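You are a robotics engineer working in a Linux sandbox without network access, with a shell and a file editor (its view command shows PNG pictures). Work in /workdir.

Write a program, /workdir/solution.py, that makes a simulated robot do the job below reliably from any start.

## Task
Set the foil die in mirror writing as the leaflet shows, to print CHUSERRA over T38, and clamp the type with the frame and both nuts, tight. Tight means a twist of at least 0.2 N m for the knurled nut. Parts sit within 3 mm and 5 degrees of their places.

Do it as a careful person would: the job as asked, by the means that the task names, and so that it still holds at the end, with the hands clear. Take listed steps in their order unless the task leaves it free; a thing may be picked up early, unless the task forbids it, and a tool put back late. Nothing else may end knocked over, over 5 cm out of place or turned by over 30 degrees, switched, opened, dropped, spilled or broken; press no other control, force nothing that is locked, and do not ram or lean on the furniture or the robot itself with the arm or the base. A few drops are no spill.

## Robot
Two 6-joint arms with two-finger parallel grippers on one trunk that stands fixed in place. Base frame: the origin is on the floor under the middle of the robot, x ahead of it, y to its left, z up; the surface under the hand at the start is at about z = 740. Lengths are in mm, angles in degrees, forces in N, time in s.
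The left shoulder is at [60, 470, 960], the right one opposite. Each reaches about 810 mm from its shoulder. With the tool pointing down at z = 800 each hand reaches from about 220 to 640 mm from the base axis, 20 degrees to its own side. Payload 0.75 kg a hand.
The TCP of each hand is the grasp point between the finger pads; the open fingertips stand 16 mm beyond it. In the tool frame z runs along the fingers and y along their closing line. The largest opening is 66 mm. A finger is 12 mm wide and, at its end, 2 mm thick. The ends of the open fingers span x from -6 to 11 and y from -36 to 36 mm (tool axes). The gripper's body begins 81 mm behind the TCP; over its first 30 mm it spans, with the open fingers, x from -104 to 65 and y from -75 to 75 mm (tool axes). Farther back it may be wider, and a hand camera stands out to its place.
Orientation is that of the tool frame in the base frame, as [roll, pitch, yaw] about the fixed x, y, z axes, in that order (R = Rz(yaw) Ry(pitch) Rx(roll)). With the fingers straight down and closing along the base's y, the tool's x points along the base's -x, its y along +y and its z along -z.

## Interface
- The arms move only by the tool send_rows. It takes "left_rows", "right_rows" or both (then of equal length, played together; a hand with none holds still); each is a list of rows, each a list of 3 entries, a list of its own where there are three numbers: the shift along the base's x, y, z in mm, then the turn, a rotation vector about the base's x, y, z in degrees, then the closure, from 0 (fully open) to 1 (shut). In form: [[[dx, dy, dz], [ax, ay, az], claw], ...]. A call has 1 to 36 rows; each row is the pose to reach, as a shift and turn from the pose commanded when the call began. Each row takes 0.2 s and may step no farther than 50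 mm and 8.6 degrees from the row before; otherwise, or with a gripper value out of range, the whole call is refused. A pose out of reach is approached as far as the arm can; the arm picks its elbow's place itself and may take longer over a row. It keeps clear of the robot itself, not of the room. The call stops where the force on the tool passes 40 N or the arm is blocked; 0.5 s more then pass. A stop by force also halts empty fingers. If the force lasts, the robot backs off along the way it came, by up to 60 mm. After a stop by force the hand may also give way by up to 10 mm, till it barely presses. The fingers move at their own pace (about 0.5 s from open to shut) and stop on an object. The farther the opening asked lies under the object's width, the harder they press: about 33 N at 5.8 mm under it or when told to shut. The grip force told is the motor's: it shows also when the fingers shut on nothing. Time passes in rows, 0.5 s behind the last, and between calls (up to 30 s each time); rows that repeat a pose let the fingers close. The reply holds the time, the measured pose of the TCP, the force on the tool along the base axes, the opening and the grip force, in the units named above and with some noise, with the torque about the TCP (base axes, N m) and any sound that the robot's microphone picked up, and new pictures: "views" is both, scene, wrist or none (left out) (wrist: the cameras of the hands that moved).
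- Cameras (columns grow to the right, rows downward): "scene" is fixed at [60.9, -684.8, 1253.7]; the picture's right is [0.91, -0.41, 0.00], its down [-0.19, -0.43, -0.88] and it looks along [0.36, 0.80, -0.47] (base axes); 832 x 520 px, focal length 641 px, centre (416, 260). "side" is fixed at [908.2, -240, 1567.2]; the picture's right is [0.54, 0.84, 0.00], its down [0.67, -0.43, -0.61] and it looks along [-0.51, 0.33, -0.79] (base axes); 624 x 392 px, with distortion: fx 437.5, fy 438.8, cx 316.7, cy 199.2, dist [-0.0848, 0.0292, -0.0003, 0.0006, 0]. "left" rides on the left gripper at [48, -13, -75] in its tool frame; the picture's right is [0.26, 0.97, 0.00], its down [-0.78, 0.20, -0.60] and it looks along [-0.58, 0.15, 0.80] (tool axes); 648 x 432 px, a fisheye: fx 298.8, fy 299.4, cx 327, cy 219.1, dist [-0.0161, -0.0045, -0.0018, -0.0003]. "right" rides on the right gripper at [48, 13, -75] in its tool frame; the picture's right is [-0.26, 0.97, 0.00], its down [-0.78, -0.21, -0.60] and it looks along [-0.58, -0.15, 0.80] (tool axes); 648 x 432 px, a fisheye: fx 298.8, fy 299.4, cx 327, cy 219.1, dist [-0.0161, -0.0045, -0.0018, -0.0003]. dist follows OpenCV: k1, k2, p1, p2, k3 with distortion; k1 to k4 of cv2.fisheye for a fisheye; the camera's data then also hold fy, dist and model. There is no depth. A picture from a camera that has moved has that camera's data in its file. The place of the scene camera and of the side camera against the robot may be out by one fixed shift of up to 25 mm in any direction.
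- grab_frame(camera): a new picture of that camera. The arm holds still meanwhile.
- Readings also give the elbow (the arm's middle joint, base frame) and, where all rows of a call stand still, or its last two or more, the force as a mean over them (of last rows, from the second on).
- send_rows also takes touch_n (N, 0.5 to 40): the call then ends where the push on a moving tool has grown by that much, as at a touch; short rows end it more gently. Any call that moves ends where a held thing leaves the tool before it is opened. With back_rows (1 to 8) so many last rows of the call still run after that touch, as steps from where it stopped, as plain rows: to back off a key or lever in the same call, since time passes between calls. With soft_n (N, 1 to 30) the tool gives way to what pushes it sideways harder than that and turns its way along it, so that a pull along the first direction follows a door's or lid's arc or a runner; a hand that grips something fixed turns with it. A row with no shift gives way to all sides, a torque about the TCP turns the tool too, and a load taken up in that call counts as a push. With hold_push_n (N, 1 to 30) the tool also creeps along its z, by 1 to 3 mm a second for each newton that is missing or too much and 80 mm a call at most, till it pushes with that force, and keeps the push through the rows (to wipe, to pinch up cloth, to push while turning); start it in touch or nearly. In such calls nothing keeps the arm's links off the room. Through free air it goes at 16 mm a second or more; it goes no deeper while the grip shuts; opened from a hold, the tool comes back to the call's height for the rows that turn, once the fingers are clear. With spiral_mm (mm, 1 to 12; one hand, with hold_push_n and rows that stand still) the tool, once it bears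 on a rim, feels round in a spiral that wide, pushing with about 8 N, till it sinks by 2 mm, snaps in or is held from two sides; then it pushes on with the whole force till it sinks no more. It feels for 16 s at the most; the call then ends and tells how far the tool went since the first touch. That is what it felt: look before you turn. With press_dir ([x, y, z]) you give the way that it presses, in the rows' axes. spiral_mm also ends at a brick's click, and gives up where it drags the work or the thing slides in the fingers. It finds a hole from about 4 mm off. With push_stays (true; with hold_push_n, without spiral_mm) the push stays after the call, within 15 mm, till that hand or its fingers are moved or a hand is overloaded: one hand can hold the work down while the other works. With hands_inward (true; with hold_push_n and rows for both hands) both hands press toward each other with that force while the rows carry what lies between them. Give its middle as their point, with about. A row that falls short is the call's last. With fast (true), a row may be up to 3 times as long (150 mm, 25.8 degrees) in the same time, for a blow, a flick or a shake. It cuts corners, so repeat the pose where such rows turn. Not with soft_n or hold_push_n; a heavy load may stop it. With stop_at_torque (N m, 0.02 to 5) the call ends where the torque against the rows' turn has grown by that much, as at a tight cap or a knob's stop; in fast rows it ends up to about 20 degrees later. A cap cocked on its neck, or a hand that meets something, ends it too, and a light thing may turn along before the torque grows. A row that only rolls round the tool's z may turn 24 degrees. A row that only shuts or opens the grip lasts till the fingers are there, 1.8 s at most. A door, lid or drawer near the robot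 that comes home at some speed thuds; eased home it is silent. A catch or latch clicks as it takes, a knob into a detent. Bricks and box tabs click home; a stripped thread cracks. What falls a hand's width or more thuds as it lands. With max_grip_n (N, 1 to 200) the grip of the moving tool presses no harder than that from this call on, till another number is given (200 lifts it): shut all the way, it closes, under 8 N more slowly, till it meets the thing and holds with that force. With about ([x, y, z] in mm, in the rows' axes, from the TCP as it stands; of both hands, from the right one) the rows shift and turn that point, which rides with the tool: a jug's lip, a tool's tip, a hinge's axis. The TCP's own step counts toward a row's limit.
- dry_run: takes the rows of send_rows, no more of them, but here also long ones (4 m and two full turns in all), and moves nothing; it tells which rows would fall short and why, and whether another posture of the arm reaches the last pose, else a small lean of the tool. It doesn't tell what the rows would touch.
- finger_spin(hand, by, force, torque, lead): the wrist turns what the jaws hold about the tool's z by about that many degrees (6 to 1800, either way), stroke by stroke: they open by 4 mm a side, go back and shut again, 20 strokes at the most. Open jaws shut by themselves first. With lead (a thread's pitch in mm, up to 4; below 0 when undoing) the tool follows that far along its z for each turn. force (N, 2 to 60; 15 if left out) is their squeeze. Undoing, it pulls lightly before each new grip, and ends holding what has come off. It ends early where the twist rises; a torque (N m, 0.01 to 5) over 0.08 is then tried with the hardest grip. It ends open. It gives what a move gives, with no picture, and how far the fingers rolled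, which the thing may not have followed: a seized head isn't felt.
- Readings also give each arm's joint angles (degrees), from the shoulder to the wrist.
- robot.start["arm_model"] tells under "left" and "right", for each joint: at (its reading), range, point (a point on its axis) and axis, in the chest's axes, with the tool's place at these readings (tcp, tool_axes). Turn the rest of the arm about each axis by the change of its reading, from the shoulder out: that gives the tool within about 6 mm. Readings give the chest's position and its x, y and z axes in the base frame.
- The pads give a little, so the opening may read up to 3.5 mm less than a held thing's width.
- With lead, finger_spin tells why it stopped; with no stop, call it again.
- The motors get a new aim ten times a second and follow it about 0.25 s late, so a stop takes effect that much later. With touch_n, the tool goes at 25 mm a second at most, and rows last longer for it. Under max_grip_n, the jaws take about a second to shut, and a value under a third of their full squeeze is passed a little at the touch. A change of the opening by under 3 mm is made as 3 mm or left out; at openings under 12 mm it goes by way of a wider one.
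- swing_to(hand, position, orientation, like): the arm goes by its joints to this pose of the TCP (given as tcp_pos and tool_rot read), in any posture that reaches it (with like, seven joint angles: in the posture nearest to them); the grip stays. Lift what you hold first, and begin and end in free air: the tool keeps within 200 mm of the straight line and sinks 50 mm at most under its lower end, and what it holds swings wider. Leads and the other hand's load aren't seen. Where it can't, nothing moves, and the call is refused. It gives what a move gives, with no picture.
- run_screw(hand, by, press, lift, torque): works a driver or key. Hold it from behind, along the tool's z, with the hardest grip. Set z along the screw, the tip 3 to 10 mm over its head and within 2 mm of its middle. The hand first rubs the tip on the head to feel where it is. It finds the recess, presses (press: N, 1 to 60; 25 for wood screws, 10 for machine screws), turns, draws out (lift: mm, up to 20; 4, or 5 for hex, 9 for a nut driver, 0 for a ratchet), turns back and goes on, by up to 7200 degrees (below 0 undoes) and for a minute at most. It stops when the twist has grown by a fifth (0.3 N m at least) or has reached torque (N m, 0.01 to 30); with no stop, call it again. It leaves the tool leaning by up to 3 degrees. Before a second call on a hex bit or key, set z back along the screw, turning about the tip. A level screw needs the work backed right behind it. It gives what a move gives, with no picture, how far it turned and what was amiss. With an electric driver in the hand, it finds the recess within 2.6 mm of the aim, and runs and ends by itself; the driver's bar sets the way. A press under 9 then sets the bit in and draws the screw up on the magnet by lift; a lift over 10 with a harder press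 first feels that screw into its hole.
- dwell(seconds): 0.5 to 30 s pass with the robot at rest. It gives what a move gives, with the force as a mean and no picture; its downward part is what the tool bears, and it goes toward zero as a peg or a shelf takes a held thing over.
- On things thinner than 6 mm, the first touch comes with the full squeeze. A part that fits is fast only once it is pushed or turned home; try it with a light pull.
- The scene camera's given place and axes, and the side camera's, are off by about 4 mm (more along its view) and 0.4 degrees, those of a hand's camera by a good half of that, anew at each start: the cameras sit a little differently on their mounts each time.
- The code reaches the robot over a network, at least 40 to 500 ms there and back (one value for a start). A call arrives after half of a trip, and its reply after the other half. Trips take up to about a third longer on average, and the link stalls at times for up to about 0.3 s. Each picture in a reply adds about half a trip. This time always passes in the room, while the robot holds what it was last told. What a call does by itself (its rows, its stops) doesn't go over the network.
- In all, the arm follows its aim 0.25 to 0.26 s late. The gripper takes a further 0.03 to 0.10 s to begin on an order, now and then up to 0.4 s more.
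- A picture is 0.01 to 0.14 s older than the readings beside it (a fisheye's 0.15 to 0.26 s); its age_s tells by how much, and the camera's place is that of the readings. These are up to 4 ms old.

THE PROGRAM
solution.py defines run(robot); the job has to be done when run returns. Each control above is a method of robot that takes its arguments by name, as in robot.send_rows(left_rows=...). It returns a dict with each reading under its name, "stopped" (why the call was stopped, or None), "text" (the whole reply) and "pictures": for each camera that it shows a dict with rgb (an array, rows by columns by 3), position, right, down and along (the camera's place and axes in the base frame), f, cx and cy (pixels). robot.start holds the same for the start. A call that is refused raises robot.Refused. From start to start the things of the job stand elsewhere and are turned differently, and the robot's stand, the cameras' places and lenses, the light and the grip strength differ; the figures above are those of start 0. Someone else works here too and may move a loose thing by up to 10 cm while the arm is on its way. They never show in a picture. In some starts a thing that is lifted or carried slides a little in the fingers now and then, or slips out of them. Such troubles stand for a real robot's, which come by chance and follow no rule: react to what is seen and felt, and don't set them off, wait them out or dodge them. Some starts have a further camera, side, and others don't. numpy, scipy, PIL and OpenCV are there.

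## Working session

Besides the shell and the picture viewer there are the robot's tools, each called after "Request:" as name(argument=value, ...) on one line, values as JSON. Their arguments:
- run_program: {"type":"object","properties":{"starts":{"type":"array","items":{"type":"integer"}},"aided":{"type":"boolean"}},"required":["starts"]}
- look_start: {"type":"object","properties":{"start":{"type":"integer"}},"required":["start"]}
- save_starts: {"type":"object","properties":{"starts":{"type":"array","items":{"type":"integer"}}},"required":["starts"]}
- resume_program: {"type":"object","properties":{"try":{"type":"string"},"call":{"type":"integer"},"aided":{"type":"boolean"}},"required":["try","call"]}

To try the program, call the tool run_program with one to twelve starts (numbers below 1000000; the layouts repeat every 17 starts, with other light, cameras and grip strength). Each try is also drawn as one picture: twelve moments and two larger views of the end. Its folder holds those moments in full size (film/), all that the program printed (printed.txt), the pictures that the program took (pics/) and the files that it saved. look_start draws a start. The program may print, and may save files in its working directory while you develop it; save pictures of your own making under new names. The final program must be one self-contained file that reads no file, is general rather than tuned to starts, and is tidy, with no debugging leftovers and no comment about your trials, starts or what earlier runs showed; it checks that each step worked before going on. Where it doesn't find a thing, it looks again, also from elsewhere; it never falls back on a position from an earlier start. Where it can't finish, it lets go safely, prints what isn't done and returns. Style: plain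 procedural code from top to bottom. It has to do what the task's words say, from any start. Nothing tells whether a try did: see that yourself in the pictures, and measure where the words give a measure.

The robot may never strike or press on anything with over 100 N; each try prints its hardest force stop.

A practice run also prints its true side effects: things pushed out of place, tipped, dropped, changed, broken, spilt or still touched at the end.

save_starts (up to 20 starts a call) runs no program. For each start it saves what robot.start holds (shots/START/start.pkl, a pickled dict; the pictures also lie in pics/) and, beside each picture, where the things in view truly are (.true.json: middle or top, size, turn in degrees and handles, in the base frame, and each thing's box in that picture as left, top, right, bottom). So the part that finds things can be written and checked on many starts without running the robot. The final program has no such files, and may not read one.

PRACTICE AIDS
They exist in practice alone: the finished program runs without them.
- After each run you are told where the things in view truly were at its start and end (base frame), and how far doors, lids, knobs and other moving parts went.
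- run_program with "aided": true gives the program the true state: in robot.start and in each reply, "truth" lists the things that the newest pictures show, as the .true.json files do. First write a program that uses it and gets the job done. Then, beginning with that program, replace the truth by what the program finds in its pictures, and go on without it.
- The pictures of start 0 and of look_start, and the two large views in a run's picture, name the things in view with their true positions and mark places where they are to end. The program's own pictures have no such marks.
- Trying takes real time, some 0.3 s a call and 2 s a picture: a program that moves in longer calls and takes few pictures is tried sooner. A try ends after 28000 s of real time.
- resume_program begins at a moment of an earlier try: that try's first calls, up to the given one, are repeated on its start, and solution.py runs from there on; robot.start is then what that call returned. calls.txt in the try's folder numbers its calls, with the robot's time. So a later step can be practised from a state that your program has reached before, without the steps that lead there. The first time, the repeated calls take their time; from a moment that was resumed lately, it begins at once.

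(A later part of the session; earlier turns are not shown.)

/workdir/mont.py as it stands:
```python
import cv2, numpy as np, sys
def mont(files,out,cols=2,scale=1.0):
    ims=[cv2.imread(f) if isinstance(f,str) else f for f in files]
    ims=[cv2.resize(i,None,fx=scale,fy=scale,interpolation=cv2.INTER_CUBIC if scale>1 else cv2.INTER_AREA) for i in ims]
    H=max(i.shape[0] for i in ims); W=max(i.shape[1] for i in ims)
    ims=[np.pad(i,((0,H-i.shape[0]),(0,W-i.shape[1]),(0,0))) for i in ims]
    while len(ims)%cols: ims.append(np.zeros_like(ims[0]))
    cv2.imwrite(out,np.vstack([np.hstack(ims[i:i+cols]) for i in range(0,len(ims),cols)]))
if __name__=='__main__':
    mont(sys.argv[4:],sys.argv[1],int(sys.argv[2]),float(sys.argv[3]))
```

```bash
cd /workdir; cat p/40_camera.py; cut -c1-220 p/45_shapes.py; cat p/50_edges.py
```

```text
# ---------------------------------------------------------------- pictures

# A finger as convex pieces; x and z in the tool frame, y from the middle of the jaws when they are shut.
FINGER = [np.array([(x, y, z) for x, z, *across in piece for y in across]) for piece in (
    [(6, 16.4, 0.2, 2.5), (-3.4, 16.4, 0.2, 2.5), (17, -37, 5.5, 26), (-22, -37, 5.5, 26)],
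    [(17, -37, 5.5, 26), (23.6, -44, 6.2, 28), (26, -51, 6.8, 30), (22, -58, 7.4, 30), (-28, -56, 7, 28), (-22, -37, 5.5, 26)],
    [(17, -58, 7.5, 31), (17, -80, 9, 31), (-21, -58, 7.5, 31), (-21, -80, 9, 31)])]


def on_both_fingers(points, width):
    return [(points + [0, width / 2, 0]) * [1, side, 1] for side in (1, -1)]


def bent(angle, lens):
    square = angle * angle
    return 1 + square * (lens[0] + square * (lens[1] + square * (lens[2] + square * lens[3])))


def pixels(view, local):
    """Where points given in the camera's own axes show in its fisheye picture."""
    radius = np.hypot(local[..., 0], local[..., 1]) + 1e-9
    angle = np.arctan2(radius, local[..., 2])
    return local[..., :2] * (angle * bent(angle, view.lens) / radius)[..., None] * view.focal + view.centre


def project(view, points):
    return pixels(view, (points - view.pose[:3, 3]) @ view.pose[:3, :3])


def rays(view, spots):
    flat = (spots - view.centre) / view.focal
    angle = norm(flat)
    for _ in range(5):
        angle = norm(flat) / bent(angle, view.lens)
    return np.concatenate([unit(flat) * np.sin(angle)[..., None], np.cos(angle)[..., None]], -1) @ view.pose[:3, :3].T


def at_height(view, spots, height):
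    ray = rays(view, spots)
    return view.pose[:3, 3] + ray * ((height - view.pose[2, 3]) / np.minimum(ray[..., 2], -0.05))[..., None]


def sample(image, spots):
    """The picture's values at any array of pixel positions; zero outside it."""
    flat = spots.reshape(-1, 2).astype(np.float32)
    padded = np.resize(flat, (len(flat) // 1024 + 1, 1024, 2))
    values = cv2.remap(image, padded, None, cv2.INTER_LINEAR)
    return values.reshape((-1,) + image.shape[2:])[:len(flat)].reshape(spots.shape[:-1] + image.shape[2:])


def outline(view, points):
    """The outline of a convex body in the picture."""
    sight = points - view.pose[:3, 3]
    axis = unit(unit(sight).mean(0))
    across = np.linalg.svd(axis[None])[2][1:]
    corners = points[cv2.convexHull((sight @ across.T / (sight @ axis)[:, None]).astype(np.float32), returnPoints=False).ravel()]
    return project(view, np.linspace(corners, np.roll(corners, -1, 0), 8, endpoint=False, axis=1).reshape(-1, 3))


def painted(view, bodies, grow=0):
    """Mask of the pixels that convex bodies cover."""
    mask = np.zeros(view.rgb.shape[:2], np.uint8)
    for body in bodies:
        cv2.fillPoly(mask, [np.round(outline(view, body) * 8).astype(np.int32)], 1, shift=3)
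    return cv2.dilate(mask, cv2.getStructuringElement(cv2.MORPH_ELLIPSE, (2 * grow + 1,) * 2)) > 0


def clear_of_fingers(view, margin):
    tool = view.pose @ inverse(view.arm.mount)
    fingers = [apply(tool, side) for piece in FINGER for side in on_both_fingers(piece, view.opening)]
    rows, columns = np.indices(view.rgb.shape[:2])
    inside = np.hypot(columns - view.centre[0], rows - view.centre[1]) < 1.05 * view.focal[0]
    return (inside & ~painted(view, fingers, margin)).astype(np.float32)


def given_pose(picture):
    pose = shift(*picture["position"])
    pose[:3, :3] = Rotation.from_matrix(np.array([picture["right"], picture["down"], picture["along"]]).T).as_matrix()
    return pose


def new_view(arm, margin=3):
    """The hand camera's picture in the last reply, with its colours sorted out."""
    picture = S.reply["pictures"][arm.name]
    q = read_joints(arm)
    view = Record(arm=arm, q=q, opening=opening(arm), pose=true_pose(arm, q) @ arm.mount, rgb=picture["rgb"],
                  focal=np.array([picture["f"], picture["fy"]]), centre=np.array([picture["cx"], picture["cy"]]),
                  lens=picture["dist"])
    view.clear = clear_of_fingers(view, margin)
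    smooth = cv2.GaussianBlur(view.rgb.astype(np.float32), (0, 0), 0.8)
    red, green, blue = np.moveaxis(np.log(smooth + 6), -1, 0)
    blue, yellow, view.bright = blue - red, green - (blue + red) / 2, smooth.mean(-1)
    view.light = (view.rgb.astype(np.float32) / 255) ** 2.2
    lit = (view.clear > 0) & (view.bright > 40)
    counts, levels = np.histogram(blue[lit], np.arange(-0.1, 0.9, 0.02))
    counts = np.convolve(counts, np.ones(3), "same")
    mat = lit & (blue > levels[np.flatnonzero(counts >= counts.max() / 4)[-1]] - 0.08)
    if mat.sum() > 4000 and np.median(blue[mat]) > arm.mat_colour[0] - 0.12:
        arm.mat_colour = np.median(blue[mat]), np.median(yellow[mat])
    view.blue, yellow = blue - arm.mat_colour[0], yellow - arm.mat_colour[1]
    view.brass = np.clip((yellow - 0.085 - np.clip(view.bright - 200, 0, 30) / 700) / 0.04, -1, 1)
    view.steel = np.clip(np.minimum(-view.blue - 0.12, 0.43 + view.blue - 2 * yellow) / 0.05, -1, 1) * lit
    return view


# ---------------------------------------------------------------- shapes of the things

MAT_SIZE = np.array([236.0, 640.0])
WIDTHS = dict(zip("CHUSERAT386BO", (14, 16, 15, 12, 13, 14, 15, 14, 12, 13, 13, 14, 15)))
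TYPE_HEIGHT, FACE_HEIGHT, FOOT_HEIGHT = 28.0, 26.5, 8.0
HOLDER_TOP, POCKET_FLOOR, STUD_TOP, STUD_X, ROW_Y = 20.0, 13.0, 40.0, 75.0, 18.0

# The faces of the type from above, one digit of brightness for each square mm.
FACES = {"CHUSERA": """
.............. 1111111..111111. ..111...111111. ....1111...1 111111111111. 1......111111. 1..111333111133
.3567777631... 1577776226777751 167773.26788761 .267777752.. 1578777777763 ...13677777773 .....27872...11
178644579962.. .36997311379963. .27831..279972. .4986456883. .68655579974. ..15996559983. .....49995....1
184....169971. ..4996....6994.. ..67.....6996.. .494...1697. .661...6996.. ..2896..28971. ....1699871...1
173.....28994. ..4996....6994.. ..67.....6996.. .371...16981 .44....6996.. ..4995..28971. ....2898573...1
.2.......6997. ..4996....6994.. ..671....6996.. ..1..1368983 .1121..6995.. ..4995..28971. ....4997275...1
.........59981 ..499611116994.. ..671....6996.. ..136789997. ..164.16995.. ..2896..28971. ....6995.571..1
.........49983 ..499877778994.. ..671....6996.. .2689999973. ..178778995.. ..16984248971. ...28992.283..1
.........59983 ..599755558994.. ..671....6996.. 1699998752.. ..177568995.. ...1699889971. ...499821275..1
.........59981 ..4996....6994.. ..671....6996.. 49997531.... ..163..6995.. ....599538971. ...6998888971.1
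141......6997. ..4996....6994.. ..571....6995.. 49962....141 12.2...6995.. ...3897118971. ..28995334583.1
471.....28994. ..4996....6994.. ..482...17994.. 4994.....383 461....6995.. ..17994.28971. ..49971...175.1
483....169961. ..4996....6994.. ..2861.159982.. 1895....1584 482....6995.. ..49971.28971. .17995.....571.
388644579861.. .269972..379952. ...488779984... .48864457884 486554579973. .38983.148973. .489961...15851
.356677652.... 1678876226787751 ....3677752.... ..2577776641 3788878888871 37775..3777761 1677773...46763
.............. 1111111..111111. ......111...... ............ 111111111111. .111.......11. ..............1""", "T386BO": """
.1111111111111 .....1111... ............. ............. .............. .......11......
16877777777763 ..146777763. ..136777641.. .146777531... ...35677777751 ...146676642...
18755799755683 .1689855696. .16897479861. .2886579862.. ..48986689963. ..268865689741.
173..5996..273 .49994..286. .38983.38984. .286..169961. .17995.17994.. .279841.138983.
172..4996..161 .59982...54. .59982.28995. .163...38994. .28983.17994.. .59961....59961
.2...4996...2. .49993...... .49982.28994. .......18996. .17993.17994.. .7994.....39983
.....5996..... .16997321... .27995259972. ...3454489981 ..4896237994.. 18983.....28994
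.....5996..... ..3799874... ..379888973.. .168988899981 ..2699889994.. 38983.....28994
.....5996..... .26897552... .16896359862. .599952279983 .27986448993.. 38983.....28994
.....5996..... 179972...... .59971.17995. 189971..79981 .6996..17983.. 38983.....28994
.....5996..... 38995.....1. 17996...79971 18997..179971 17994..17993.. 17994.....39983
.....5996..... 38995....361 17996...69971 18997..28995. 17994...7993.. .5995.....59961
.....5996..... 179972...583 .69971.17996. .69981.49982. .6995..17994.. .38983...27983.
...13699731... .37997445881 .27996469972. .3899548984.. .379854589952. ..489743479841.
...37788873... ..246777765. ..256777652.. ..25787762... ..257777777751 ...367777753...
....111111.... .....1111... .....111..... ....1111..... .....111111111 .....13331....."""}
GLYPHS = {glyph: cv2.resize(np.float32([list(row) for row in rows.replace(".", "0").split()[index::len(glyphs)]]), None,
                            fx=4, fy=4, interpolation=cv2.INTER_CUBIC)[2:-2, 2:-2]
          for glyphs, rows in FACES.items() for index, glyph in enumerate(glyphs)}


def ring(corners):
    corners = np.array(corners, float)
    return np.stack([corners, np.roll(corners, -1, 0)], 1)


def rectangle(x, y0, y1, z):
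    return ring([(-x, y0, z), (x, y0, z), (x, y1, z), (-x, y1, z)])


def circle(x, z, radius, count=16):
    angle = np.arange(count) * 2 * np.pi / count
    return ring(np.c_[x + radius * np.cos(angle), radius * np.sin(angle), np.full(count, z)])


def prism(lower, upper):
    return np.concatenate([lower, upper, np.stack([lower[:, 0], upper[:, 0]], 1)])


def block(x, y0, y1, z0, z1):
    return prism(rectangle(x, y0, y1, z0), rectangle(x, y0, y1, z1))


def new_shape(edges, boxes, spacing):
    """A shape has points along its edges, to be looked for in pictures, and boxes (x0, y0, z0, x1, y1, z1) that hide things."""
    edges = np.concatenate(edges)
    span = edges[:, 1] - edges[:, 0]
    counts = np.maximum(norm(span) // spacing, 1).astype(int)
    which = np.repeat(np.arange(len(edges)), counts)
    share = np.concatenate([np.arange(1, count + 1) / (count + 1) for count in counts])
    return Record(points=edges[which, 0] + span[which] * share[:, None], along=unit(span)[which], which=which,
                  boxes=np.sort(np.reshape(boxes, (-1, 2, 3)).astype(float), 1))


def type_shape(glyph):
    """The edges of a type's body and, where it is known, of its glyph, which outshine those round the face."""
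    x = WIDTHS.get(glyph, 14) / 2
    profile = [(12, 0), (12, FOOT_HEIGHT), (8, FOOT_HEIGHT), (8, FACE_HEIGHT)]
    profile += [(-y, z) for y, z in profile[::-1]]
    edges = [prism(*(ring([(side, y, z) for y, z in profile]) for side in (-x, x)))]
    if glyph:
        edges = [edges[0][edges[0][..., 2].min(1) < FACE_HEIGHT]]
        fine = cv2.resize(GLYPHS[glyph], None, fx=4, fy=4, interpolation=cv2.INTER_CUBIC)
        for contour in cv2.findContours(np.uint8(fine > 4.5), cv2.RETR_LIST, cv2.CHAIN_APPROX_NONE)[0]:
            corners = (contour[::20, 0] - np.array(fine.shape[::-1]) / 2 + 0.5) * [1, -1] / 16
            edges.append(ring(np.c_[corners, np.full(len(corners), TYPE_HEIGHT - 0.3)]))
    return new_shape(edges, [(-x, -12, 0, x, 12, FOOT_HEIGHT), (-x, -8, 0, x, 8, FACE_HEIGHT)], 1.6)


def plate_boxes(x, y, long_x, short_x, near, far, z0, z1):
    """The boxes that make up a plate with a long and a short opening."""
    return ([(-x, y0, z0, x, y1, z1) for y0, y1 in ((far, y), (-near, near), (-y, -far))]
            + [(side * end, 0, z0, side * x, row * y, z1) for side in (1, -1) for end, row in ((long_x, 1), (short_x, -1))])


MAT_SHAPE = new_shape([block(118, -320, 320, TABLE - MAT, 0)], [(-118, -320, TABLE - MAT, 118, 320, 0)], 8)
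HOLDER_SHAPE = new_shape(
    [block(92.3, -40, 40, 0, HOLDER_TOP), block(59, 5.4, 30.6, POCKET_FLOOR, HOLDER_TOP),
     block(20.5, -30.6, -5.4, POCKET_FLOOR, HOLDER_TOP)],
    plate_boxes(92.3, 40, 59, 20.5, 5.4, 30.6, 0, HOLDER_TOP) + [(-92.3, -40, 0, 92.3, 40, POCKET_FLOOR)]
    + [(x - 4, -4, 0, x + 4, 4, STUD_TOP) for x in (-STUD_X, STUD_X)], 3)
FRAME_SHAPE = new_shape(
    [block(90, -30, 30, 0, 8), block(59.7, 9.2, 26.8, 0, 8), block(21.3, -26.8, -9.2, 0, 8),
     circle(STUD_X, 8, 4.6), circle(-STUD_X, 8, 4.6)], plate_boxes(90, 30, 59.7, 21.3, 9.2, 26.8, 0, 8), 3)
NUT_SHAPE = new_shape([circle(0, 10, 13, 32), circle(0, 0, 13, 32), circle(0, 10, 4)],
                      [(-x, -y, 0, x, y, 10) for x, y in ((12.4, 3.4), (11.1, 6.4), (9.1, 9.1), (6.4, 11.1), (3.4, 12.4))], 3)
TYPE_SHAPES = {glyph: type_shape(glyph) for glyph in [*WIDTHS, None]}


def type_skin():
    """Patches of a type's surface: their middles, and their normals as long as their areas."""
    patches = []
    for low, high in np.array([[(-7, -12, 0), (7, 12, FOOT_HEIGHT)], [(-7, -8, FOOT_HEIGHT), (7, 8, TYPE_HEIGHT - 0.5)]]):
        for axis in np.eye(3):
            cells = np.maximum(np.round((high - low) * (1 - axis) / 4), 1)
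            middles = np.stack(grid(*[(np.arange(count) + 0.5) / count for count in cells]), 1)
            area = np.prod(((high - low) / cells)[axis == 0])
            patches += [np.r_[low + (high - low) * (middle + axis * side / 2), axis * side * area] for middle in middles for side in (-1, 1)]
    patches = np.array(patches)
    return patches[(np.abs(patches[:, 2] - FOOT_HEIGHT) > 0.1) | (np.abs(patches[:, 1]) > 8)]


def nut_skin():
    patches = []
    for x, y, _ in circle(0, 0, 1)[:, 0]:
        patches += [(13 * x, 13 * y, z, 17 * x, 17 * y, 0) for z in (1.7, 5, 8.3)]
        patches += [(radius * x, radius * y, 10, 0, 0, 1.2 * radius) for radius in (5.5, 8.5, 11.5)]
    return np.array(patches)


SKINS = {"type": type_skin(), "nut": nut_skin()}


# ---------------------------------------------------------------- fitting shapes to the edges in pictures

def hidden(eye, points, thing):
    back = inverse(thing.pose)
    eye, points = apply(back, eye[None]), apply(back, points)
    reach = norm(points - eye)[:, None]
    ray = (points - eye)[:, None] / reach[..., None] + 1e-9
    first, second = (thing.shape.boxes[:, 0] + 0.03 - eye) / ray, (thing.shape.boxes[:, 1] - 0.03 - eye) / ray
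    enter, leave = np.minimum(first, second).max(2), np.maximum(first, second).min(2)
    return ((enter < leave) & (leave > 0) & (enter < reach - 0.02)).any(1)


def edge_offsets(view, spots, normals, reach):
    """How far along each normal the picture has an edge, and how clear it is."""
    steps = np.arange(-reach - 1, reach + 1.1, 0.5)
    beside = normals[:, ::-1] * [1.5, -1.5]
    profile = sum(sample(view.light, (spots + side * beside)[:, None] + normals[:, None] * steps[:, None]) for side in (-1, 0, 1)) / 3
    slope = norm(profile[:, 2:] - profile[:, :-2])
    before, middle, after, steps = slope[:, :-2], slope[:, 1:-1], slope[:, 2:], steps[2:-2]
    contrast = (middle >= before) * (middle > after) * middle / (norm(profile[:, 2:-2]) + 0.01) ** 0.55
    best = (np.minimum(contrast, 0.1 + contrast / 10) * np.exp(-(steps / reach) ** 2)).argmax(1)
    pick = np.arange(len(best)), best
    offset = steps[best] + (before - after)[pick] / np.minimum(before - 2 * middle + after, -1e-9)[pick] / 4
    return offset, np.clip(contrast[pick] / 0.05 - 0.35, 0, 1)


def edge_misses(view, thing, others, reach):
    """Visible edge points of a thing, with the pixels by which they miss the picture's edges and the pixels per mm of a shift."""
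    eye, points = view.pose[:3, 3], apply(thing.pose, thing.shape.points)
    seen = np.flatnonzero((sample(view.clear, project(view, points)) > 0.99) & (norm(points - eye) < 420))
    for other in [thing] + others:
        seen = seen[~hidden(eye, points[seen], other)]
    points, along, which = points[seen], thing.shape.along[seen] @ thing.pose[:3, :3].T, thing.shape.which[seen]
    spots = project(view, points)
    slopes = np.stack([project(view, points + axis * 0.1) - spots for axis in np.eye(3)], 1) * 10
    along = unit(np.einsum("ni,nij->nj", along, slopes))
    normals = along[:, ::-1] * [-1, 1]
    offsets, weights = edge_offsets(view, spots, normals, reach)
    if reach < 3:
        apart = spots[:, None] - spots
        crowded = ((np.abs(np.sum(apart * normals[:, None], 2)) < 2.5) & (np.abs(np.sum(apart * along[:, None], 2)) < 5)
                   & (np.abs(along @ along.T) > 0.93) & (which[:, None] != which) & (np.abs(which[:, None] - which) > 1))
        weights[crowded.any(1)] = 0
    return points, offsets, np.einsum("nij,nj->ni", slopes, normals), weights


def fit(views, things, spread, reaches=(6, 4, 2.5, 2, 2), others=(), axes=np.eye(4), pivot=None):
    """The rigid motion that lays the things' edges on the pictures' edges, and the share of edge points that then agree.

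    spread gives the likely turn about and shift along the given axes; the turn is about the pivot.
    """
    pivot = things[0].pose[:3, 3] if pivot is None else pivot
    frame = np.kron(np.eye(2), axes[:3, :3])
    prior = frame @ np.diag(1 / np.square(spread, dtype=float)) @ frame.T
    step, motion = np.zeros(6), np.eye(4)
    for reach in reaches:
        moved = [Record(shape=thing.shape, pose=motion @ thing.pose) for thing in things]
        found = [edge_misses(view, thing, [other for other in moved if other is not thing] + list(others), reach)
                 for view in views for thing in moved]
        points, misses, slopes, weights = (np.concatenate(column) for column in zip(*found))
        slopes = np.c_[np.radians(np.cross(points - pivot - step[3:], slopes)), slopes]
        change = np.zeros(6)
        for _ in range(5):
            trust = weights / (1 + ((misses - slopes @ change) * 4 / reach) ** 2) * 4 / reach**2 * min(60 / (weights.sum() + 1), 1)
            change = np.linalg.solve(slopes.T * trust @ slopes + prior, slopes.T * trust @ misses - prior @ step)
        step += change
        motion = nudged(shift(*pivot), step) @ shift(*-pivot)
    return motion, np.sum(weights * (np.abs(misses - slopes @ change) < 1)) / max(len(weights), 20)
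```

```bash
cd /workdir; cat p/55_find.py p/60_calibrate.py
```

```text
# ---------------------------------------------------------------- finding the things

LEVEL = [0.01, 0.01, 6, 3, 3, 0.01]
FREE = [5, 5, 6, 3, 3, 2]


def place(thing):
    """The middle of a thing."""
    return thing.pose[:3, 3] + thing.pose[:3, 2] * {"type": 13, "nut": 5}.get(thing.kind, 0)


def near(thing, distance):
    return [other for other in S.things if other is not thing and norm(place(other) - place(thing)) < distance]


def of_kind(*kinds):
    return [thing for thing in S.things if thing.kind in kinds]


def ground(points):
    """The height of the table, mat or plate under some points."""
    height = np.full(points.shape[:-1], TABLE)
    for thing in [S.mat] + of_kind("holder", "frame"):
        corner = thing.shape.points.max(0)
        within = (np.abs(apply(inverse(thing.pose), points)[..., :2]) < corner[:2]).all(-1)
        height = np.where(within, np.maximum(height, thing.pose[2, 3] + corner[2]), height)
    return height


def rested(poses, points):
    """The poses raised or lowered until the lowest of some points is on the ground."""
    points = apply(poses, points)
    return shift(0, 0, (ground(points) - points[..., 2]).max(-1)) @ poses


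def top_view(views, channel, height, step):
    """The mean of a channel over all views, on a level grid round the mat; also the grid and how well it is seen."""
    x, y = np.meshgrid(np.arange(-220, 220, step), np.arange(-460, 460, step))
    points = apply(S.mat.pose, np.dstack([x, y, np.full(x.shape, height - MAT)]))
    total, weights = 0, 1e-6
    for view in views:
        spots, sight = project(view, points), view.pose[:3, 3] - points
        weight = sample(view.clear, spots) * unit(sight)[..., 2] ** 2 * np.minimum(230 / norm(sight), 1) ** 2
        total, weights = total + weight * sample(getattr(view, channel), spots), weights + weight
    return np.float32(total / weights), points, weights


def views_of(views, spot, count, blockers=()):
    """The nearest views that show the surroundings of a spot."""
    corners = spot + np.stack(grid([-11, 11], [-11, 11], [-4, 9]), 1)
    shown = []
    for view in views:
        eye = view.pose[:3, 3]
        free = sample(view.clear, project(view, corners)) > 0.99
        for blocker in blockers:
            free &= ~hidden(eye, corners, blocker)
        if free.sum() >= 6 and norm(eye - spot) < 340:
            shown.append(view)
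    return sorted(shown, key=lambda view: norm(view.pose[:3, 3] - spot))[:count]


def refit(thing, views, spread, reaches=(5, 3, 2, 2), **options):
    """Moves a thing onto its edges in the views. Tells the share of its edge points that agree."""
    motion, share = fit(views, [thing], spread, reaches, [other for other in near(thing, 130) if other.kind != "mat"], **options)
    thing.pose = motion @ thing.pose
    return share


def find_plate(views, kind):
    """The holder or the frame, or None: the best of several steel patches of its size, judged by its edges."""
    shape = HOLDER_SHAPE if kind == "holder" else FRAME_SHAPE
    length, width, top = shape.points.max(0)
    steel, points, weights = top_view(views, "steel", MAT + top, 3)
    steel *= np.minimum(weights * 3, 1).astype(np.float32) * (ground(points) <= MAT)
    x, y = np.meshgrid(*[np.arange(-36, 37) * 3] * 2)
    candidates = []
    for yaw in range(0, 180, 4):
        along, across = np.abs(np.moveaxis(np.dstack([x, y]) @ turn(Z, yaw)[:2, :2], -1, 0))
        pattern = np.where((along < length) & (across < width), 1, np.where((along < length + 12) & (across < width + 12), -0.8, 0))
        pattern[(kind == "frame") & (along < 60) & (np.abs(across - ROW_Y) < 9)] = 0
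        match = cv2.filter2D(steel, -1, np.float32(pattern), borderType=cv2.BORDER_CONSTANT)
        candidates.append((match.max(), yaw, points.reshape(-1, 3)[match.argmax()]))
    tried, found = [], []
    for _, yaw, spot in sorted(candidates, key=lambda candidate: -candidate[0]):
        if len(tried) < 3 and all(norm(spot - other) > 25 for other in tried):
            tried.append(spot)
            shown = views_of(views, spot, 4)
            for end in (0, 180) if shown else ():
                plate = Record(kind=kind, shape=shape, pose=shift(*spot[:2], MAT) @ turn(Z, yaw + end + heading(S.mat.pose)))
                refit(plate, shown, LEVEL if kind == "holder" else FREE, (14, 10, 7, 5))
                found.append((refit(plate, shown, LEVEL if kind == "holder" else FREE), plate))
    share, plate = max(found, key=lambda entry: entry[0], default=(0, None))
    return plate if share > 0.4 else None


def mark_solids(view):
    """Rates each pixel from -1 to 1 as part of a type or nut: it is brass, or it hides the mat. Black and white say little."""
    rows, columns = np.indices(view.brass.shape)[:, 1::3, 1::3]
    floor, low, high = (ground(at_height(view, np.dstack([columns, rows]), height)) for height in (MAT, MAT + 10, MAT + HOLDER_TOP))
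    mat = cv2.erode(np.uint8((floor == MAT) & (low <= MAT) & (high <= MAT)), np.ones((3, 3)))
    mat = cv2.resize(mat, view.brass.shape[::-1], interpolation=cv2.INTER_NEAREST) > 0
    unsure = np.where(view.bright < 75, 0, np.where(view.bright > 235, -0.4, -1))
    view.solid = np.float32(np.maximum(view.brass, np.where(mat, np.clip((-view.blue - 0.26) / 0.1, -1, 1), unsure)) * view.clear)


def brass_covered(views, kind, poses):
    """For each pose, the area of brass that a type or nut would cover in the views, less the area of anything else."""
    points, normals = apply(poses, SKINS[kind][:, :3]), SKINS[kind][:, 3:] @ np.swapaxes(poses[..., :3, :3], -1, -2)
    covered = whole = 0
    for view in views:
        area = np.maximum(np.sum(normals * unit(view.pose[:3, 3] - poses[..., None, :3, 3]), -1), 0)
        covered, whole = covered + np.sum(area * sample(view.solid, project(view, points)), -1), whole + area.sum(-1)
    return covered / len(views), covered / whole


def find_body(views, spot):
    """The type or nut, standing, lying or leaning on the mat's edge, whose outline fits the brass at a spot best."""
    local = apply(inverse(S.mat.pose), spot[None])[0]
    beyond = np.abs(local[:2]) - MAT_SIZE / 2
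    outward = S.mat.pose[:3, beyond.argmax()] * np.sign(local[beyond.argmax()])
    leaning = nudged(np.eye(4), np.r_[np.cross([0, 0, 1], outward) * 28, 0, 0, 0])
    yaws = turn(Z, np.arange(0, 360, 20))
    postures = [("type", yaws[:9], 0), ("type", yaws @ turn(Y, 90), 0), ("type", yaws @ turn(X, 102.5), 0), ("nut", yaws[:1], 0)]
    if abs(beyond.max() - 4) < 22:
        postures += [("type", leaning @ yaws[:9], 1), ("nut", leaning[None], 1)]
    chance, found = np.random.default_rng(0), []
    for kind, turns, tipped in postures:
        shape = TYPE_SHAPES[None] if kind == "type" else NUT_SHAPE
        middle = shift(0, 0, 13 if kind == "type" else 5)
        x, y = grid(np.arange(-9, 10, 4.5), np.arange(-9, 10, 4.5))
        poses = (shift(spot[0] + x, spot[1] + y, spot[2])[:, None] @ turns).reshape(-1, 4, 4)
        for size in (1, 0.7, 0.5, 0.3, 0):
            trials = rested(poses @ inverse(middle), shape.points[::3])
            areas, shares = brass_covered(views, kind, trials)
            order = np.argsort(-areas)
            poses = np.repeat(poses[order[:6]], 20, 0)
            steps = chance.normal(0, size, (len(poses), 5)) * [6 * tipped, 6 * tipped, 9, 2, 2] * (np.arange(len(poses)) % 20 > 0)[:, None]
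            poses[:, :3, :3] = Rotation.from_rotvec(steps[:, :3], degrees=True).as_matrix() @ poses[:, :3, :3]
            poses[:, :2, 3] += steps[:, 3:]
        body = Record(kind=kind, shape=shape, pose=trials[order[0]], glyph=None, tipped=tipped, cover=shares[order[0]])
        found.append((areas[order[0]], body))
    found = sorted(found, key=lambda entry: -entry[0])
    rivals = [(area / 1000 + settle(body, views) - 0.04 * body.tipped, body) for area, body in found if area > 0.8 * found[0][0]]
    return max(rivals, key=lambda entry: entry[0])[1] if rivals and found[0][1].cover > 0.45 else None


def settle(body, views):
    """Refines the pose of a type or nut that stands or lies still."""
    return refit(body, views[:3], FREE if body.tipped else [0.01, 0.01, 8, 3, 3, 0.2], (4, 3, 2, 2), pivot=place(body))


def match_face(body, views, glyphs):
    """The glyph that a type's face shows best: how well, by how much better than the next, which, and the type's pose."""
    x, y = np.meshgrid(np.arange(-47.5, 48) / 4, -np.arange(-47.5, 48) / 4)
    scores = {}
    for yaw in (-8, -6, -4, -2, 0, 2, 4, 6, 8):
        pose = body.pose @ turn(Z, yaw)
        points = apply(pose, np.dstack([x, y, np.full(x.shape, TYPE_HEIGHT)]))
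        face = np.mean([sample(view.rgb, project(view, points))[..., :2] for view in views], (0, 3)).astype(np.float32)
        for glyph in glyphs:
            for flip in (0, 2):
                _, score, _, (column, row) = cv2.minMaxLoc(cv2.matchTemplate(face, np.rot90(GLYPHS[glyph], flip).copy(), cv2.TM_CCOEFF_NORMED))
                if score > scores.get((glyph, flip), [-1])[0]:
                    height, width = GLYPHS[glyph].shape
                    scores[glyph, flip] = score, pose @ shift((column + width / 2) / 4 - 12, 12 - (row + height / 2) / 4, 0) @ turn(Z, 90 * flip)
    (glyph, _), (score, pose) = max(scores.items(), key=lambda entry: entry[1][0])
    return score, score - max([entry[0] for (other, _), entry in scores.items() if other != glyph], default=0), glyph, pose


def read_face(body, views):
    """Names a type by its face, if the views show that clearly."""
    top = apply(body.pose, np.array([[0, 0, TYPE_HEIGHT]]))[0]
    clarity = lambda view: unit(view.pose[:3, 3] - top) @ body.pose[:3, 2] / norm(view.pose[:3, 3] - top)
    facing = [view for view in views_of(views, top - [0, 0, 3], 9) if unit(view.pose[:3, 3] - top) @ body.pose[:3, 2] > 0.55]
    readings = [match_face(body, [view], WIDTHS) for view in sorted(facing, key=clarity)[-2:]]
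    score, lead, glyph, pose = max(readings, key=lambda reading: reading[0], default=(0, 0, None, None))
    body.score = score, lead
    if score > 0.8 and lead > 0.03:
        body.glyph, body.shape, body.pose = glyph, TYPE_SHAPES[glyph], pose


def brass_spots(views):
    """Places where all views agree that there is brass, the clearest first."""
    spots = []
    for height in (TABLE + 7, MAT + 7, MAT + 20):
        brass, points, weights = top_view(views, "solid", height, 2)
        brass = np.minimum(brass, top_view(views, "brass", height, 2)[0] + 0.9)
        brass = cv2.GaussianBlur(brass * (weights > 0.1) - np.float32(weights <= 0.1), (0, 0), 2)
        peaks = (brass == cv2.dilate(brass, np.ones((9, 9)))) & (brass > 0.3) & (ground(points) < height)
        spots += zip(brass[peaks], points[peaks])
    return [spot for _, spot in sorted(spots, key=lambda entry: -entry[0])]


def explained(spot, views):
    """Whether the brass seen at a spot belongs to things that are known."""
    bodies = of_kind("type", "nut")
    behind = [any(norm(np.cross(place(body) - spot, unit(view.pose[:3, 3] - spot))) < 15 for body in bodies) for view in views]
    return all(behind) or any(norm((place(body) - spot)[:2]) < 17 for body in bodies)


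def find_bodies(views, wanted=lambda spot: True):
    """Adds the types and nuts that the views show and that are not yet known."""
    for view in views:
        mark_solids(view)
    for spot in filter(wanted, brass_spots(views)):
        shown = views_of(views, spot, 4, of_kind("holder") if ground(spot[None])[0] <= MAT else ())
        body = None if explained(spot, shown) else find_body(shown, spot)
        if body and not [other for other in near(body, 13) if other.kind in ("type", "nut")]:
            if body.kind == "type":
                read_face(body, views)
                settle(body, shown)
            S.things.append(body)


# ---------------------------------------------------------------- the mat and the arms' errors

# The ways in which an arm may be off, each at its likely size: six joints, the shoulder's place, two tilts of the camera.
ERROR_MODES = np.diag([0.35, 0.25, 0.3, 2.5, 1.5, 2.5, 2, 1.6, 1.6, 0.15, 0.15])
ERROR_MODES[3, 0], ERROR_MODES[4, 6] = -0.75, 5.5
FINGER_EDGES = np.array([[(6.5, 0.2, 16.4), (-1.9, 0.2, 16.4)], [(8, 3.2, 16.4), (16.3, 19.7, -24)], [(-1.9, 0.2, 16.4), (-20.8, 5.4, -37)]])


def find_mat_roughly(views):
    """The place of the rectangle that covers the most blue and the least else."""
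    x, y = np.meshgrid(np.arange(100, 900, 8.0), np.arange(-640, 640, 8.0), indexing="ij")
    votes = np.zeros(x.shape, np.float32)
    for view in views:
        points = np.dstack([x, y, np.full(x.shape, MAT)])
        blue = np.where((view.blue > -0.13) & (view.bright > 30), 1, -0.6).astype(np.float32)
        votes += sample(blue * view.clear, project(view, points)) * unit(view.pose[:3, 3] - points)[..., 2] ** 2
    best = cv2.boxFilter(votes, -1, tuple((MAT_SIZE[::-1] / 8).astype(int)), borderType=cv2.BORDER_CONSTANT).argmax()
    return shift(x.flat[best], y.flat[best], MAT)


def mat_rim(view):
    """Sight lines, in the camera's axes, to points where the blue mat meets something brighter."""
    mask = cv2.morphologyEx(((view.blue > -0.16) & (view.bright > 15)).astype(np.uint8), cv2.MORPH_OPEN, np.ones((5, 5)))
    spots, normals = [np.zeros((0, 2))], [np.zeros((0, 2))]
    for contour in cv2.findContours(mask, cv2.RETR_EXTERNAL, cv2.CHAIN_APPROX_NONE)[0]:
        if cv2.contourArea(contour) > 1500:
            chain = contour[:, 0].astype(float)
            along = unit(np.roll(chain, -4, 0) - np.roll(chain, 4, 0))
            spots.append(chain[::5])
            normals.append(along[::5, ::-1] * [-1, 1])
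    spots, normals = np.concatenate(spots), np.concatenate(normals)
    steps = np.arange(-3, 5.1, 0.5)
    across = spots[:, None] + normals[:, None] * steps[:, None]
    light = sample(view.light, across) @ [0.3, 0.6, 0.1]
    good = ((sample(view.clear, across).min(1) > 0.99) & (light[:, -1] > 2.5 * light[:, 0])
            & (sample(view.blue, across[:, 0]) > -0.1) & (sample(view.blue, across[:, -1]) < -0.28))
    share = np.clip((light - light[:, :1]) / np.maximum(light[:, -1:] - light[:, :1], 1), 0, 1)
    offset = steps[-1] + 0.25 - share.sum(1) * 0.5
    return rays(view, (spots + normals * offset[:, None])[good]) @ view.pose[:3, :3]


def rim_misses(camera, sights, mat):
    """By how many milliradians the sight lines miss the mat's outline."""
    local = inverse(mat) @ camera
    ray = np.einsum("...ij,...j->...i", local[..., :3, :3], sights)
    drop = np.maximum(-ray[:, 2], 0.15)
    misses = []
    for height in (0, TABLE - MAT):
        spot = local[..., :2, 3] + ray[:, :2] * ((local[..., 2, 3] - height) / drop)[:, None]
        misses.append((np.abs(spot) - MAT_SIZE / 2).max(1))
    return np.minimum(*misses) * 1000 * drop**1.5 / local[..., 2, 3]


def set_errors(values):
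    for arm, own in zip(S.arms, values.reshape(2, -1) @ ERROR_MODES):
        arm.error = own[:9]
        arm.mount = nudged(shift(0, 0, 16), np.r_[own[9:], 0, 0, 0, 0]) @ shift(0, 0, -16) @ arm.plain_mount


def cameras(views):
    return np.concatenate([true_pose(arm, np.array([view.q for view in views if view.arm is arm])) @ arm.mount for arm in S.arms])


def calibrate_roughly(views):
    """Finds the mat's pose and the arms' errors from the mat's rim. The views come sorted by arm."""
    start, rims = S.mat.pose, [mat_rim(view) for view in views]

    def misses(values, scale):
        S.mat.pose = start @ shift(values[0], values[1], 0) @ turn(Z, values[2])
        set_errors(values[3:])
        miss = rim_misses(np.repeat(cameras(views), [len(rim) for rim in rims], 0), np.concatenate(rims), S.mat.pose) / scale
        return np.r_[np.sign(miss) * np.sqrt(np.log1p(miss**2)) / 2, values[2] / 3, values[3:]]

    values = np.zeros(3 + 2 * len(ERROR_MODES))
    for scale in (60, 20, 8, 4):
        values = least_squares(misses, values, args=(scale,), x_scale="jac", max_nfev=12).x
    misses(values, 1)
    S.errors = values[3:]


def calibrate(views, things):
    """Refines the arms' errors together with the places of the things that the views show."""
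    count = len(S.errors)
    for reach in (4, 3, 2, 2):
        trials = []
        for values in S.errors + np.r_[np.eye(count) / 100, np.zeros((1, count))]:
            set_errors(values)
            trials.append(cameras(views))
        effects = np.array([difference(trial, trials[-1]) * 100 for trial in trials[:-1]])
        normal = np.diag(np.r_[np.ones(count), np.full(3 * len(things), 0.02)])
        pull = np.r_[-S.errors, np.zeros(3 * len(things))]
        for view, pose, effect in zip(views, trials[-1], effects.swapaxes(0, 1)):
            view.pose, rows = pose, []
            for index, thing in enumerate(things):
                points, misses, slopes, weights = edge_misses(view, thing, near(thing, 120), reach)
                row = np.zeros((len(points), len(pull) + 2))
                row[:, :count] = -np.c_[np.radians(np.cross(points - pose[:3, 3], slopes)), slopes] @ effect.T
                row[:, count + 3 * index:][:, :3] = np.c_[np.radians(np.cross(points - thing.pose[:3, 3], slopes))[:, 2], slopes[:, :2]]
                row[:, -2:] = np.c_[misses, weights / (1 + (misses * 3 / reach) ** 2) / reach**2]
                rows.append(row)
            slopes, misses, trust = np.split(np.concatenate(rows), [-2, -1], 1)
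            normal += slopes.T @ (slopes * trust)
            pull += (slopes * trust * misses).sum(0)
        step = np.linalg.solve(normal, pull)
        S.errors = S.errors + step[:count]
        for thing, (spin, x, y) in zip(things, step[count:].reshape(-1, 3)):
            thing.pose = nudged(thing.pose, np.array([0, 0, spin, x, y, 0]))
    set_errors(S.errors)
    for view, pose in zip(views, cameras(views)):
        view.pose = pose


def fit_mount(arm, views):
    """Finds how the camera sits on the hand, from the open fingers' outline in the mean of many pictures."""
    view = Record(**vars(views[0]))
    view.pose, view.clear = arm.mount, np.ones_like(view.clear)
    view.light = np.mean([np.sqrt(one.light) for one in views], 0) ** 2
    shape = new_shape(on_both_fingers(FINGER_EDGES, WIDEST), [], 1.5)
    spots = project(view, shape.points)
    normals = unit(project(view, shape.points + shape.along) - spots)[:, ::-1] * [-2, 2]
    shifts = np.stack(grid(*[np.arange(-9, 9.1)] * 3), 1)
    spots, shade = project(view, shape.points + shifts[:, None]), np.sqrt(view.light.mean(-1))
    best = np.abs(sample(shade, spots + normals) - sample(shade, spots - normals)).sum(1).argmax()
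    fingers = Record(shape=shape, pose=shift(*shifts[best]))
    motion, _ = fit([view], [fingers], [0.1, 0.1, 0.1, 2, 2, 2], (4, 2, 2), pivot=arm.mount[:3, 3])
    arm.mount = arm.plain_mount = inverse(motion @ fingers.pose) @ arm.mount
```

```bash
cd /workdir; cat dev.py tfind.py both.sh exp/c1.py; sed -n 1,120p exp/common.py
```

```text
import glob,pickle,sys,time,json,os
import mont
exec(compile(''.join(open(f).read() for f in sorted(glob.glob('p/*.py'))),'solution','exec'))
np.set_printoptions(precision=2,suppress=True,linewidth=170)
DATA={int(f.split('start')[1].split('/')[0]):f for f in sorted(glob.glob('runs/01[23]_start*/log.pkl'))}
def mkarms():
    S.arms=[Record(name=n,side=s,shoulder=np.array([60,470*s,960.]),error=np.zeros(9),trim=np.zeros(6),direction=np.zeros(6),closure=0.,aim=np.zeros(6)) for n,s in(('left',1),('right',-1))]
def load(st):
    start,LOG=pickle.load(open(DATA[st],'rb')); mkarms(); S.reply=start; V=[]; T={}
    for arm in S.arms:
        arm.mount=inverse(tool_pose(arm))@given_pose(start['pictures'][arm.name]); arm.mat_colour=(0,0); V.append(new_view(arm,10)); V[-1].phase=0; V[-1].truth=start['truth']
    parks=0
    for k,kw,b,r in LOG:
        S.reply=r
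        for arm in S.arms:
            if arm.name in r.get('pictures',{}): V.append(new_view(arm,10)); V[-1].phase=1 if parks<2 else 2 if parks<4 else 3; V[-1].truth=r['truth']
            if k=='send_rows' and arm.name+'_rows' in kw and 'views' not in kw and norm(np.array(r[arm.name+'_tcp_pos'])-[300,330*arm.side,960])<8: parks+=1
    return V
def truths(V):
    T={}
    for v in V:
        for t in v.truth: T[(t['name'],tuple(t['centre']))]=t
    return list(T.values())
def bgr(v): return np.ascontiguousarray(v.rgb[...,::-1])
NAMES={'three':'3','eight':'8','six':'6'}
def tthing(t):
    n=t['name']; c=t['centre']; P=shift(c[0],c[1],t['foot_top_z'][0])@turn(Z,t['yaw'])
    if n=='type board': return Record(kind='mat',shape=MAT_SHAPE,pose=shift(c[0],c[1],MAT)@turn(Z,t['yaw']+90),t=t,glyph=None)
    if n=='type holder': return Record(kind='holder',shape=HOLDER_SHAPE,pose=P,t=t,glyph=None)
    if n=='clamp frame': return Record(kind='frame',shape=FRAME_SHAPE,pose=P,t=t,glyph=None)
    if n=='knurled nut': return Record(kind='nut',shape=NUT_SHAPE,pose=P,t=t,glyph=None)
    if n.endswith(' type'):
        g=n.split()[1]; g=NAMES.get(g,g.upper()); return Record(kind='type',glyph=g,shape=TYPE_SHAPES[g],pose=P,t=t)
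def tthings(v): return [x for x in map(tthing,v.truth) if x]
def overlay(v,things,sc=2,col=(0,255,0),im=None,allpts=False):
    if im is None: im=cv2.resize(bgr(v),None,fx=sc,fy=sc,interpolation=cv2.INTER_CUBIC)
    for th in things:
        P,o,_,w=edge_misses(v,th,[x for x in things if x is not th],3)
        for p,ww in zip(project(v,P),w): cv2.circle(im,tuple(np.round(((p+.5)*sc-.5)*8).astype(int)),6,col if ww>.3 else (0,0,255),-1,cv2.LINE_AA,3)
    return im
def setup(st,fine=True):
    V=load(st); C=sorted([v for v in V if v.phase<3],key=lambda v:v.arm.name); S.things=[]
    for arm in S.arms: fit_mount(arm,[v for v in C if v.arm is arm])
    for v in V: v.pose=true_pose(v.arm,v.q)@v.arm.mount; v.clear=clear_of_fingers(v,4)
    S.mat=Record(shape=MAT_SHAPE,pose=find_mat_roughly(V[:4]),kind='mat'); calibrate_roughly(C)
    if fine: calibrate(C,[S.mat])
    for v in V: v.pose=true_pose(v.arm,v.q)@v.arm.mount
    return V,C
def camerr(st,V):
    K,A=pickle.load(open(f'v/cam{st}.pkl','rb')); G=S.mat.pose@inverse([a[1] for a in A if a[0]['name']=='type board'][0])
    return G,np.array([difference(true_pose(v.arm,v.q)@shift(0,0,40),G@k[2]@inverse(v.arm.mount)@shift(0,0,40)) for v,k in zip(V,K) if k[3]>.6 and k[6]==3])
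from dev import *
for st in map(int,sys.argv[1:]):
    V,C=setup(st); G,_=camerr(st,V); t0=time.time(); K,A=pickle.load(open(f'v/cam{st}.pkl','rb'))
    for k in('holder','frame'):
        p=find_plate(C,k)
        if p: S.things.append(p)
    t1=time.time(); find_bodies(C); t2=time.time(); used=set(); out=[]; E=[]
    for t,pose,span in A:
        x=tthing(t)
        if x.kind=='mat' or span[0]>20: continue
        c=(G@np.r_[t['centre'],1])[:3]; cand=[y for y in S.things if y.kind==x.kind]
        def cen(y): return y.pose[:3,3]+y.pose[:3,2]*dict(type=14,nut=5,holder=20,frame=4)[y.kind]
        y=min(cand,key=lambda y:norm(cen(y)-c),default=None)
        if y is None or norm(cen(y)-c)>15: out.append(f"MISSING {x.glyph or x.kind} {t['centre']} {t['tilt']} {span}"); continue
        used.add(id(y)); d=cen(y)-c; dy=(heading(y.pose)-t['yaw']+180)%360-180 if x.kind!='nut' and t['tilt']<20 else 0; dl=lean(y.pose)-t['tilt']; E.append(np.r_[d,dy])
        if norm(d)>2 or (abs(dy)>3 and not(x.glyph in('H','O') and abs(dy)>177)) or abs(dl)>4 or (x.kind=='type' and y.glyph!=x.glyph and t['tilt']<60): out.append(f"{x.glyph or x.kind} tilt {t['tilt']} d {d} dyaw {dy:.0f} lean {lean(y.pose):.0f} {getattr(y,'glyph','')} {np.array(getattr(y,'score',0))} cover {getattr(y,'cover',0):.2f}")
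    out+=[f"EXTRA {y.kind} {place(y)} {lean(y.pose):.0f} {y.cover:.2f}" for y in S.things if id(y) not in used]
    print(st,'t %.0f %.0f'%(t1-t0,t2-t1),np.median(np.abs(E),0),''.join('\n    '+o for o in out),flush=True)
export OMP_NUM_THREADS=1 OPENBLAS_NUM_THREADS=1; python3 $1 0 1 2 3 4 5 6 > v/o1 2>&1 & python3 $1 7 8 9 11 12 14 15 >v/o2 2>&1; wait; cat v/o1 v/o2 | head -${2:-90}
import pickle
LOG=[]
class Spy:
    def __init__(s,r): s.r=r
    def __getattr__(s,k):
        f=getattr(s.r,k)
        if not callable(f) or k=='Refused': return f
        def g(**kw):
            before={a.name:(a.aim.copy()) for a in S.arms}
            r=f(**kw); LOG.append((k,kw,before,r)); return r
        return g
def truth():
    T={}
    for r in [S.robot.start]+[e[3] for e in LOG]:
        for t in r.get('truth',[]): T[(t['name'],tuple(t['centre']))]=t
    return list(T.values())
def ok(arm,T):
    q=backward(arm,T)
    return norm(wrist(arm,T))<578 and q[1]<66 and abs(q[5])<165 and q[4]>20 and q[4]<120
def pull(arm,T):
    w=wrist(arm,T); r=norm(w[:2]); m=np.sqrt(570**2-w[2]**2)
    if r>m: T=shift(*(w[:2]*(m/r-1)),0)@T
    return T
def run(robot):
    S.robot=Spy(robot); S.reply=robot.start
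    S.arms=[Record(name=n,side=s,shoulder=np.array([60,470*s,960.]),error=np.zeros(12),trim=np.zeros(6),direction=np.zeros(6),closure=0.,aim=np.zeros(6)) for n,s in(('left',1),('right',-1))]
    try: main()
    finally: pickle.dump((robot.start,LOG),open('log.pkl','wb'))
def main():
    rng=np.random.default_rng(int(S.reply['left_tcp_pos'][0]*10))
    V=[]
    for arm in S.arms:
        arm.mount=inverse(tool_pose(arm))@given_pose(S.reply['pictures'][arm.name]); arm.mat_colour=(.35,0); V.append(new_view(arm,10))
    for arm in S.arms: anchor(arm,shift(300,330*arm.side,960)@DOWN)
    for arm in S.arms:
        travel(arm,shift(380,200*arm.side,1000)@DOWN@turn(Y,10),views='wrist'); V.append(new_view(arm,10)); travel(arm,shift(300,330*arm.side,960)@DOWN)
    mx,my,_=find_mat_roughly(V)[:3,3]; print('mat',mx,my,find_mat_roughly(V[:2])[:2,3])
    for arm in S.arms:
        s=arm.side
        for x,y,z,yaw,tilt in [(-70,270,200,0,0),(-10,250,150,90,10),(0,400,150,-90,10),(0,290,135,-90,10),(0,180,135,-90,10),(0,80,150,-90,0),(-20,130,135,-20,-25),(-90,60,140,-45,10)]:
            T=pull(arm,shift(mx+x,my+s*y,MAT+z)@turn(Z,s*yaw)@DOWN@turn(Y,tilt))
            if ok(arm,T): travel(arm,T,views='wrist')
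            else: print('skip',arm.name,x,y,backward(arm,T))
        travel(arm,shift(300,330*s,960)@DOWN)
    for arm in S.arms:
        s=arm.side; done=[]
        for t in sorted(truth(),key=lambda t:-s*t['centre'][1]):
            if t['name'] in('type board','shoe brush','sample sandal') or (t['centre'][1]*s<0) or any(norm(np.array(t['centre'])-d)<15 for d in done): continue
            c=np.array(t['centre']); done.append(c)
            for k in range(200):
                tilt=rng.choice([0,0,0,10,-20,-35]) if t['tilt'] else rng.choice([0,0,0,0,10,-15]); R=turn(Z,rng.uniform(-180,180))@DOWN@turn(Y,tilt)
                T=shift(*c)@R@shift(-rng.uniform(0,25),0,-rng.uniform(70,80)-25*(t['name']=='type holder'))
                if ok(arm,T) and (c[0]<mx+60 or (T@[-104,0,-96,1])[0]<mx+170): travel(arm,T,views='wrist'); break
        travel(arm,shift(300,330*s,960)@DOWN)
    print('stops',[e[3]['stopped'] for e in LOG if e[3]['stopped']])
LOG=[]
class S: cmd={}; c={'left':0,'right':0}; off={'left':np.array([0.47,-0.68,1.28,0.5,-2.48,2.39]),'right':np.array([1.39,0.27,-0.38,-3.5,-0.07,0.57])}
def q_now(h):
    q=ik(h,*pose(S.r,h)); j=joints(S.r,h)
    return j if q is None else (q+j)/2
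def here(h):
    p,R=pose(S.r,h); q=joints(S.r,h); p0,R0=fk(h,q); p1,R1=fk(h,q+S.off[h])
    return p+p1-p0,R1@R0.T@R
def send(robot,h,Q,**kw):
    p0,R0=fk(h,S.cmd[h])
    rows=[[list(p-p0),list(rvec(R@R0.T)),S.c[h]] for p,R in (fk(h,q) for q in Q)]
    S.r=robot.send_rows(**{h+'_rows':rows},**kw)
    S.cmd[h]=np.array(Q[-1])
    LOG.append(('go',h,np.array(Q),S.r))
    if S.r['stopped']:
        print('STOP',S.r['stopped']); S.cmd[h]=q_now(h)-lag(h,q_now(h),np.zeros(6))
def lag(h,q,s):
    p,R=fk(h,q); w=p-HAND*R[:,2]; tau=0.0175*np.hypot(w[0]-60,w[1]-470*SIDE[h])
    return np.array([0,0.03+.178*tau,.25,0,.05,0])-s*np.array([.17,.53+.068*tau,.35,.11,.24,.2])
def ramp(h,q0,q1,step):
    n=1
    while True:
        P=[fk(h,q0+(q1-q0)*i/n) for i in range(n+1)]
        if all(np.linalg.norm(b[0]-a[0])<=step and np.linalg.norm(rvec(b[1]@a[1].T))<8.3 for a,b in zip(P,P[1:])): break
        n+=1
    return [q0+(q1-q0)*(i+1)/n for i in range(n)]
def aim(h,qt,fine=False):
    q=q_now(h); e=qt-q; s=np.sign(e); c=S.cmd[h]
    a=qt-lag(h,qt,s*(.7 if fine else 1)) 
    if fine: a[1]=qt[1]-lag(h,qt,s*.9)[1]; a=s*np.maximum(s*a,s*(c+e))
    return np.where(np.abs(e)>[.06,.12,.15,.12,.12,.25],a,c)
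def go(robot,h,p,R,step=30,tol=None,tries=6,**kw):
    p=np.array(p,float); qt=ik(h,p,R)
    if qt is None or qt[1]>69 or abs(qt[5])>172: print('skip',h,p); return False
    qt=qt-S.off[h]; Q=ramp(h,S.cmd[h],aim(h,qt),step)
    for i in range(0,len(Q),35): send(robot,h,Q[i:i+35]+[Q[i:i+35][-1]],**kw)
    errs=[np.linalg.norm(here(h)[0]-p)]
    while tol and errs[-1]>tol and len(errs)<=tries:
        send(robot,h,ramp(h,S.cmd[h],aim(h,qt,True),step)); errs.append(np.linalg.norm(here(h)[0]-p))
    if tol: print('go',np.round(errs,1),here(h)[0]-p,rvec(here(h)[1]@R.T))
    return True
def grip(robot,h,c,**kw):
    S.c[h]=c; send(robot,h,[S.cmd[h]]*2,**kw); print('grip',c,S.r[h+'_grip_width'],S.r[h+'_finger_force'])
def pic(robot,cam):
    r=robot.grab_frame(camera=cam)
    LOG.append(('pic',cam,S.r,r))
def begin(robot):
    S.r=robot.start; LOG.append(('start',None,None,S.r))
    for h in SIDE:
        p=np.array([330,SIDE[h]*280,960.])
        S.r=robot.swing_to(hand=h,position=list(p),orientation=[180,0,180]); S.cmd[h]=ik(h,p,down(0))
def truth(name,r=None):
    for e in LOG[::-1]:
        T=[t for t in e[3].get('truth',[]) if t['name']==name]
        if T: return T
def run(robot):
    try: main(robot)
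    finally: pickle.dump(LOG,open('log.pkl','wb'))
def near(name,p):
    return min(truth(name),key=lambda t:np.linalg.norm(np.array(t['centre'])-p))
def st(robot,h,name,tag):
    pic(robot,h); p=here(h)[0]; t=near(name,p); print(tag,'tcp',p,t['centre'],t['yaw'],t['tilt'],'w',S.r[h+'_grip_width'],'holder',truth('type holder')[0]['centre'],truth('type holder')[0]['yaw'],'q5',joints(S.r,h)[5])
BIAS={h:np.zeros(6) for h in SIDE}
def smooth(u): u=np.clip(u,0,1); return u**3*(10-15*u+6*u*u)
def land(robot,h,p,R,rise=10,deep=0,learn=.7):
    p=np.array(p,float); qt=ik(h,p,R)-S.off[h]; up=ik(h,p+[0,0,rise],R)-S.off[h]-qt
    s=np.where(np.abs(up)>.3,-np.sign(up),1); side=-s*np.maximum(.7-np.abs(up),0)
    L=lag(h,qt,s)+BIAS[h]; top=qt+up+side; a=top-lag(h,top,np.sign(top-q_now(h)))
    Q=ramp(h,S.cmd[h],a,20)+[a]+[qt+up*(1-smooth((u-.25)/.75))+side*(1-smooth(u/.5))-L for u in np.arange(1,13)/12]
    send(robot,h,Q+[Q[-1]]); e=q_now(h)-qt; BIAS[h]+=learn*e
    return here(h)[0]-p
def rest(r): return {k:v for k,v in r.items() if not k.startswith(('left','chest','text','truth','right_elbow','right_mean','pic'))}
```

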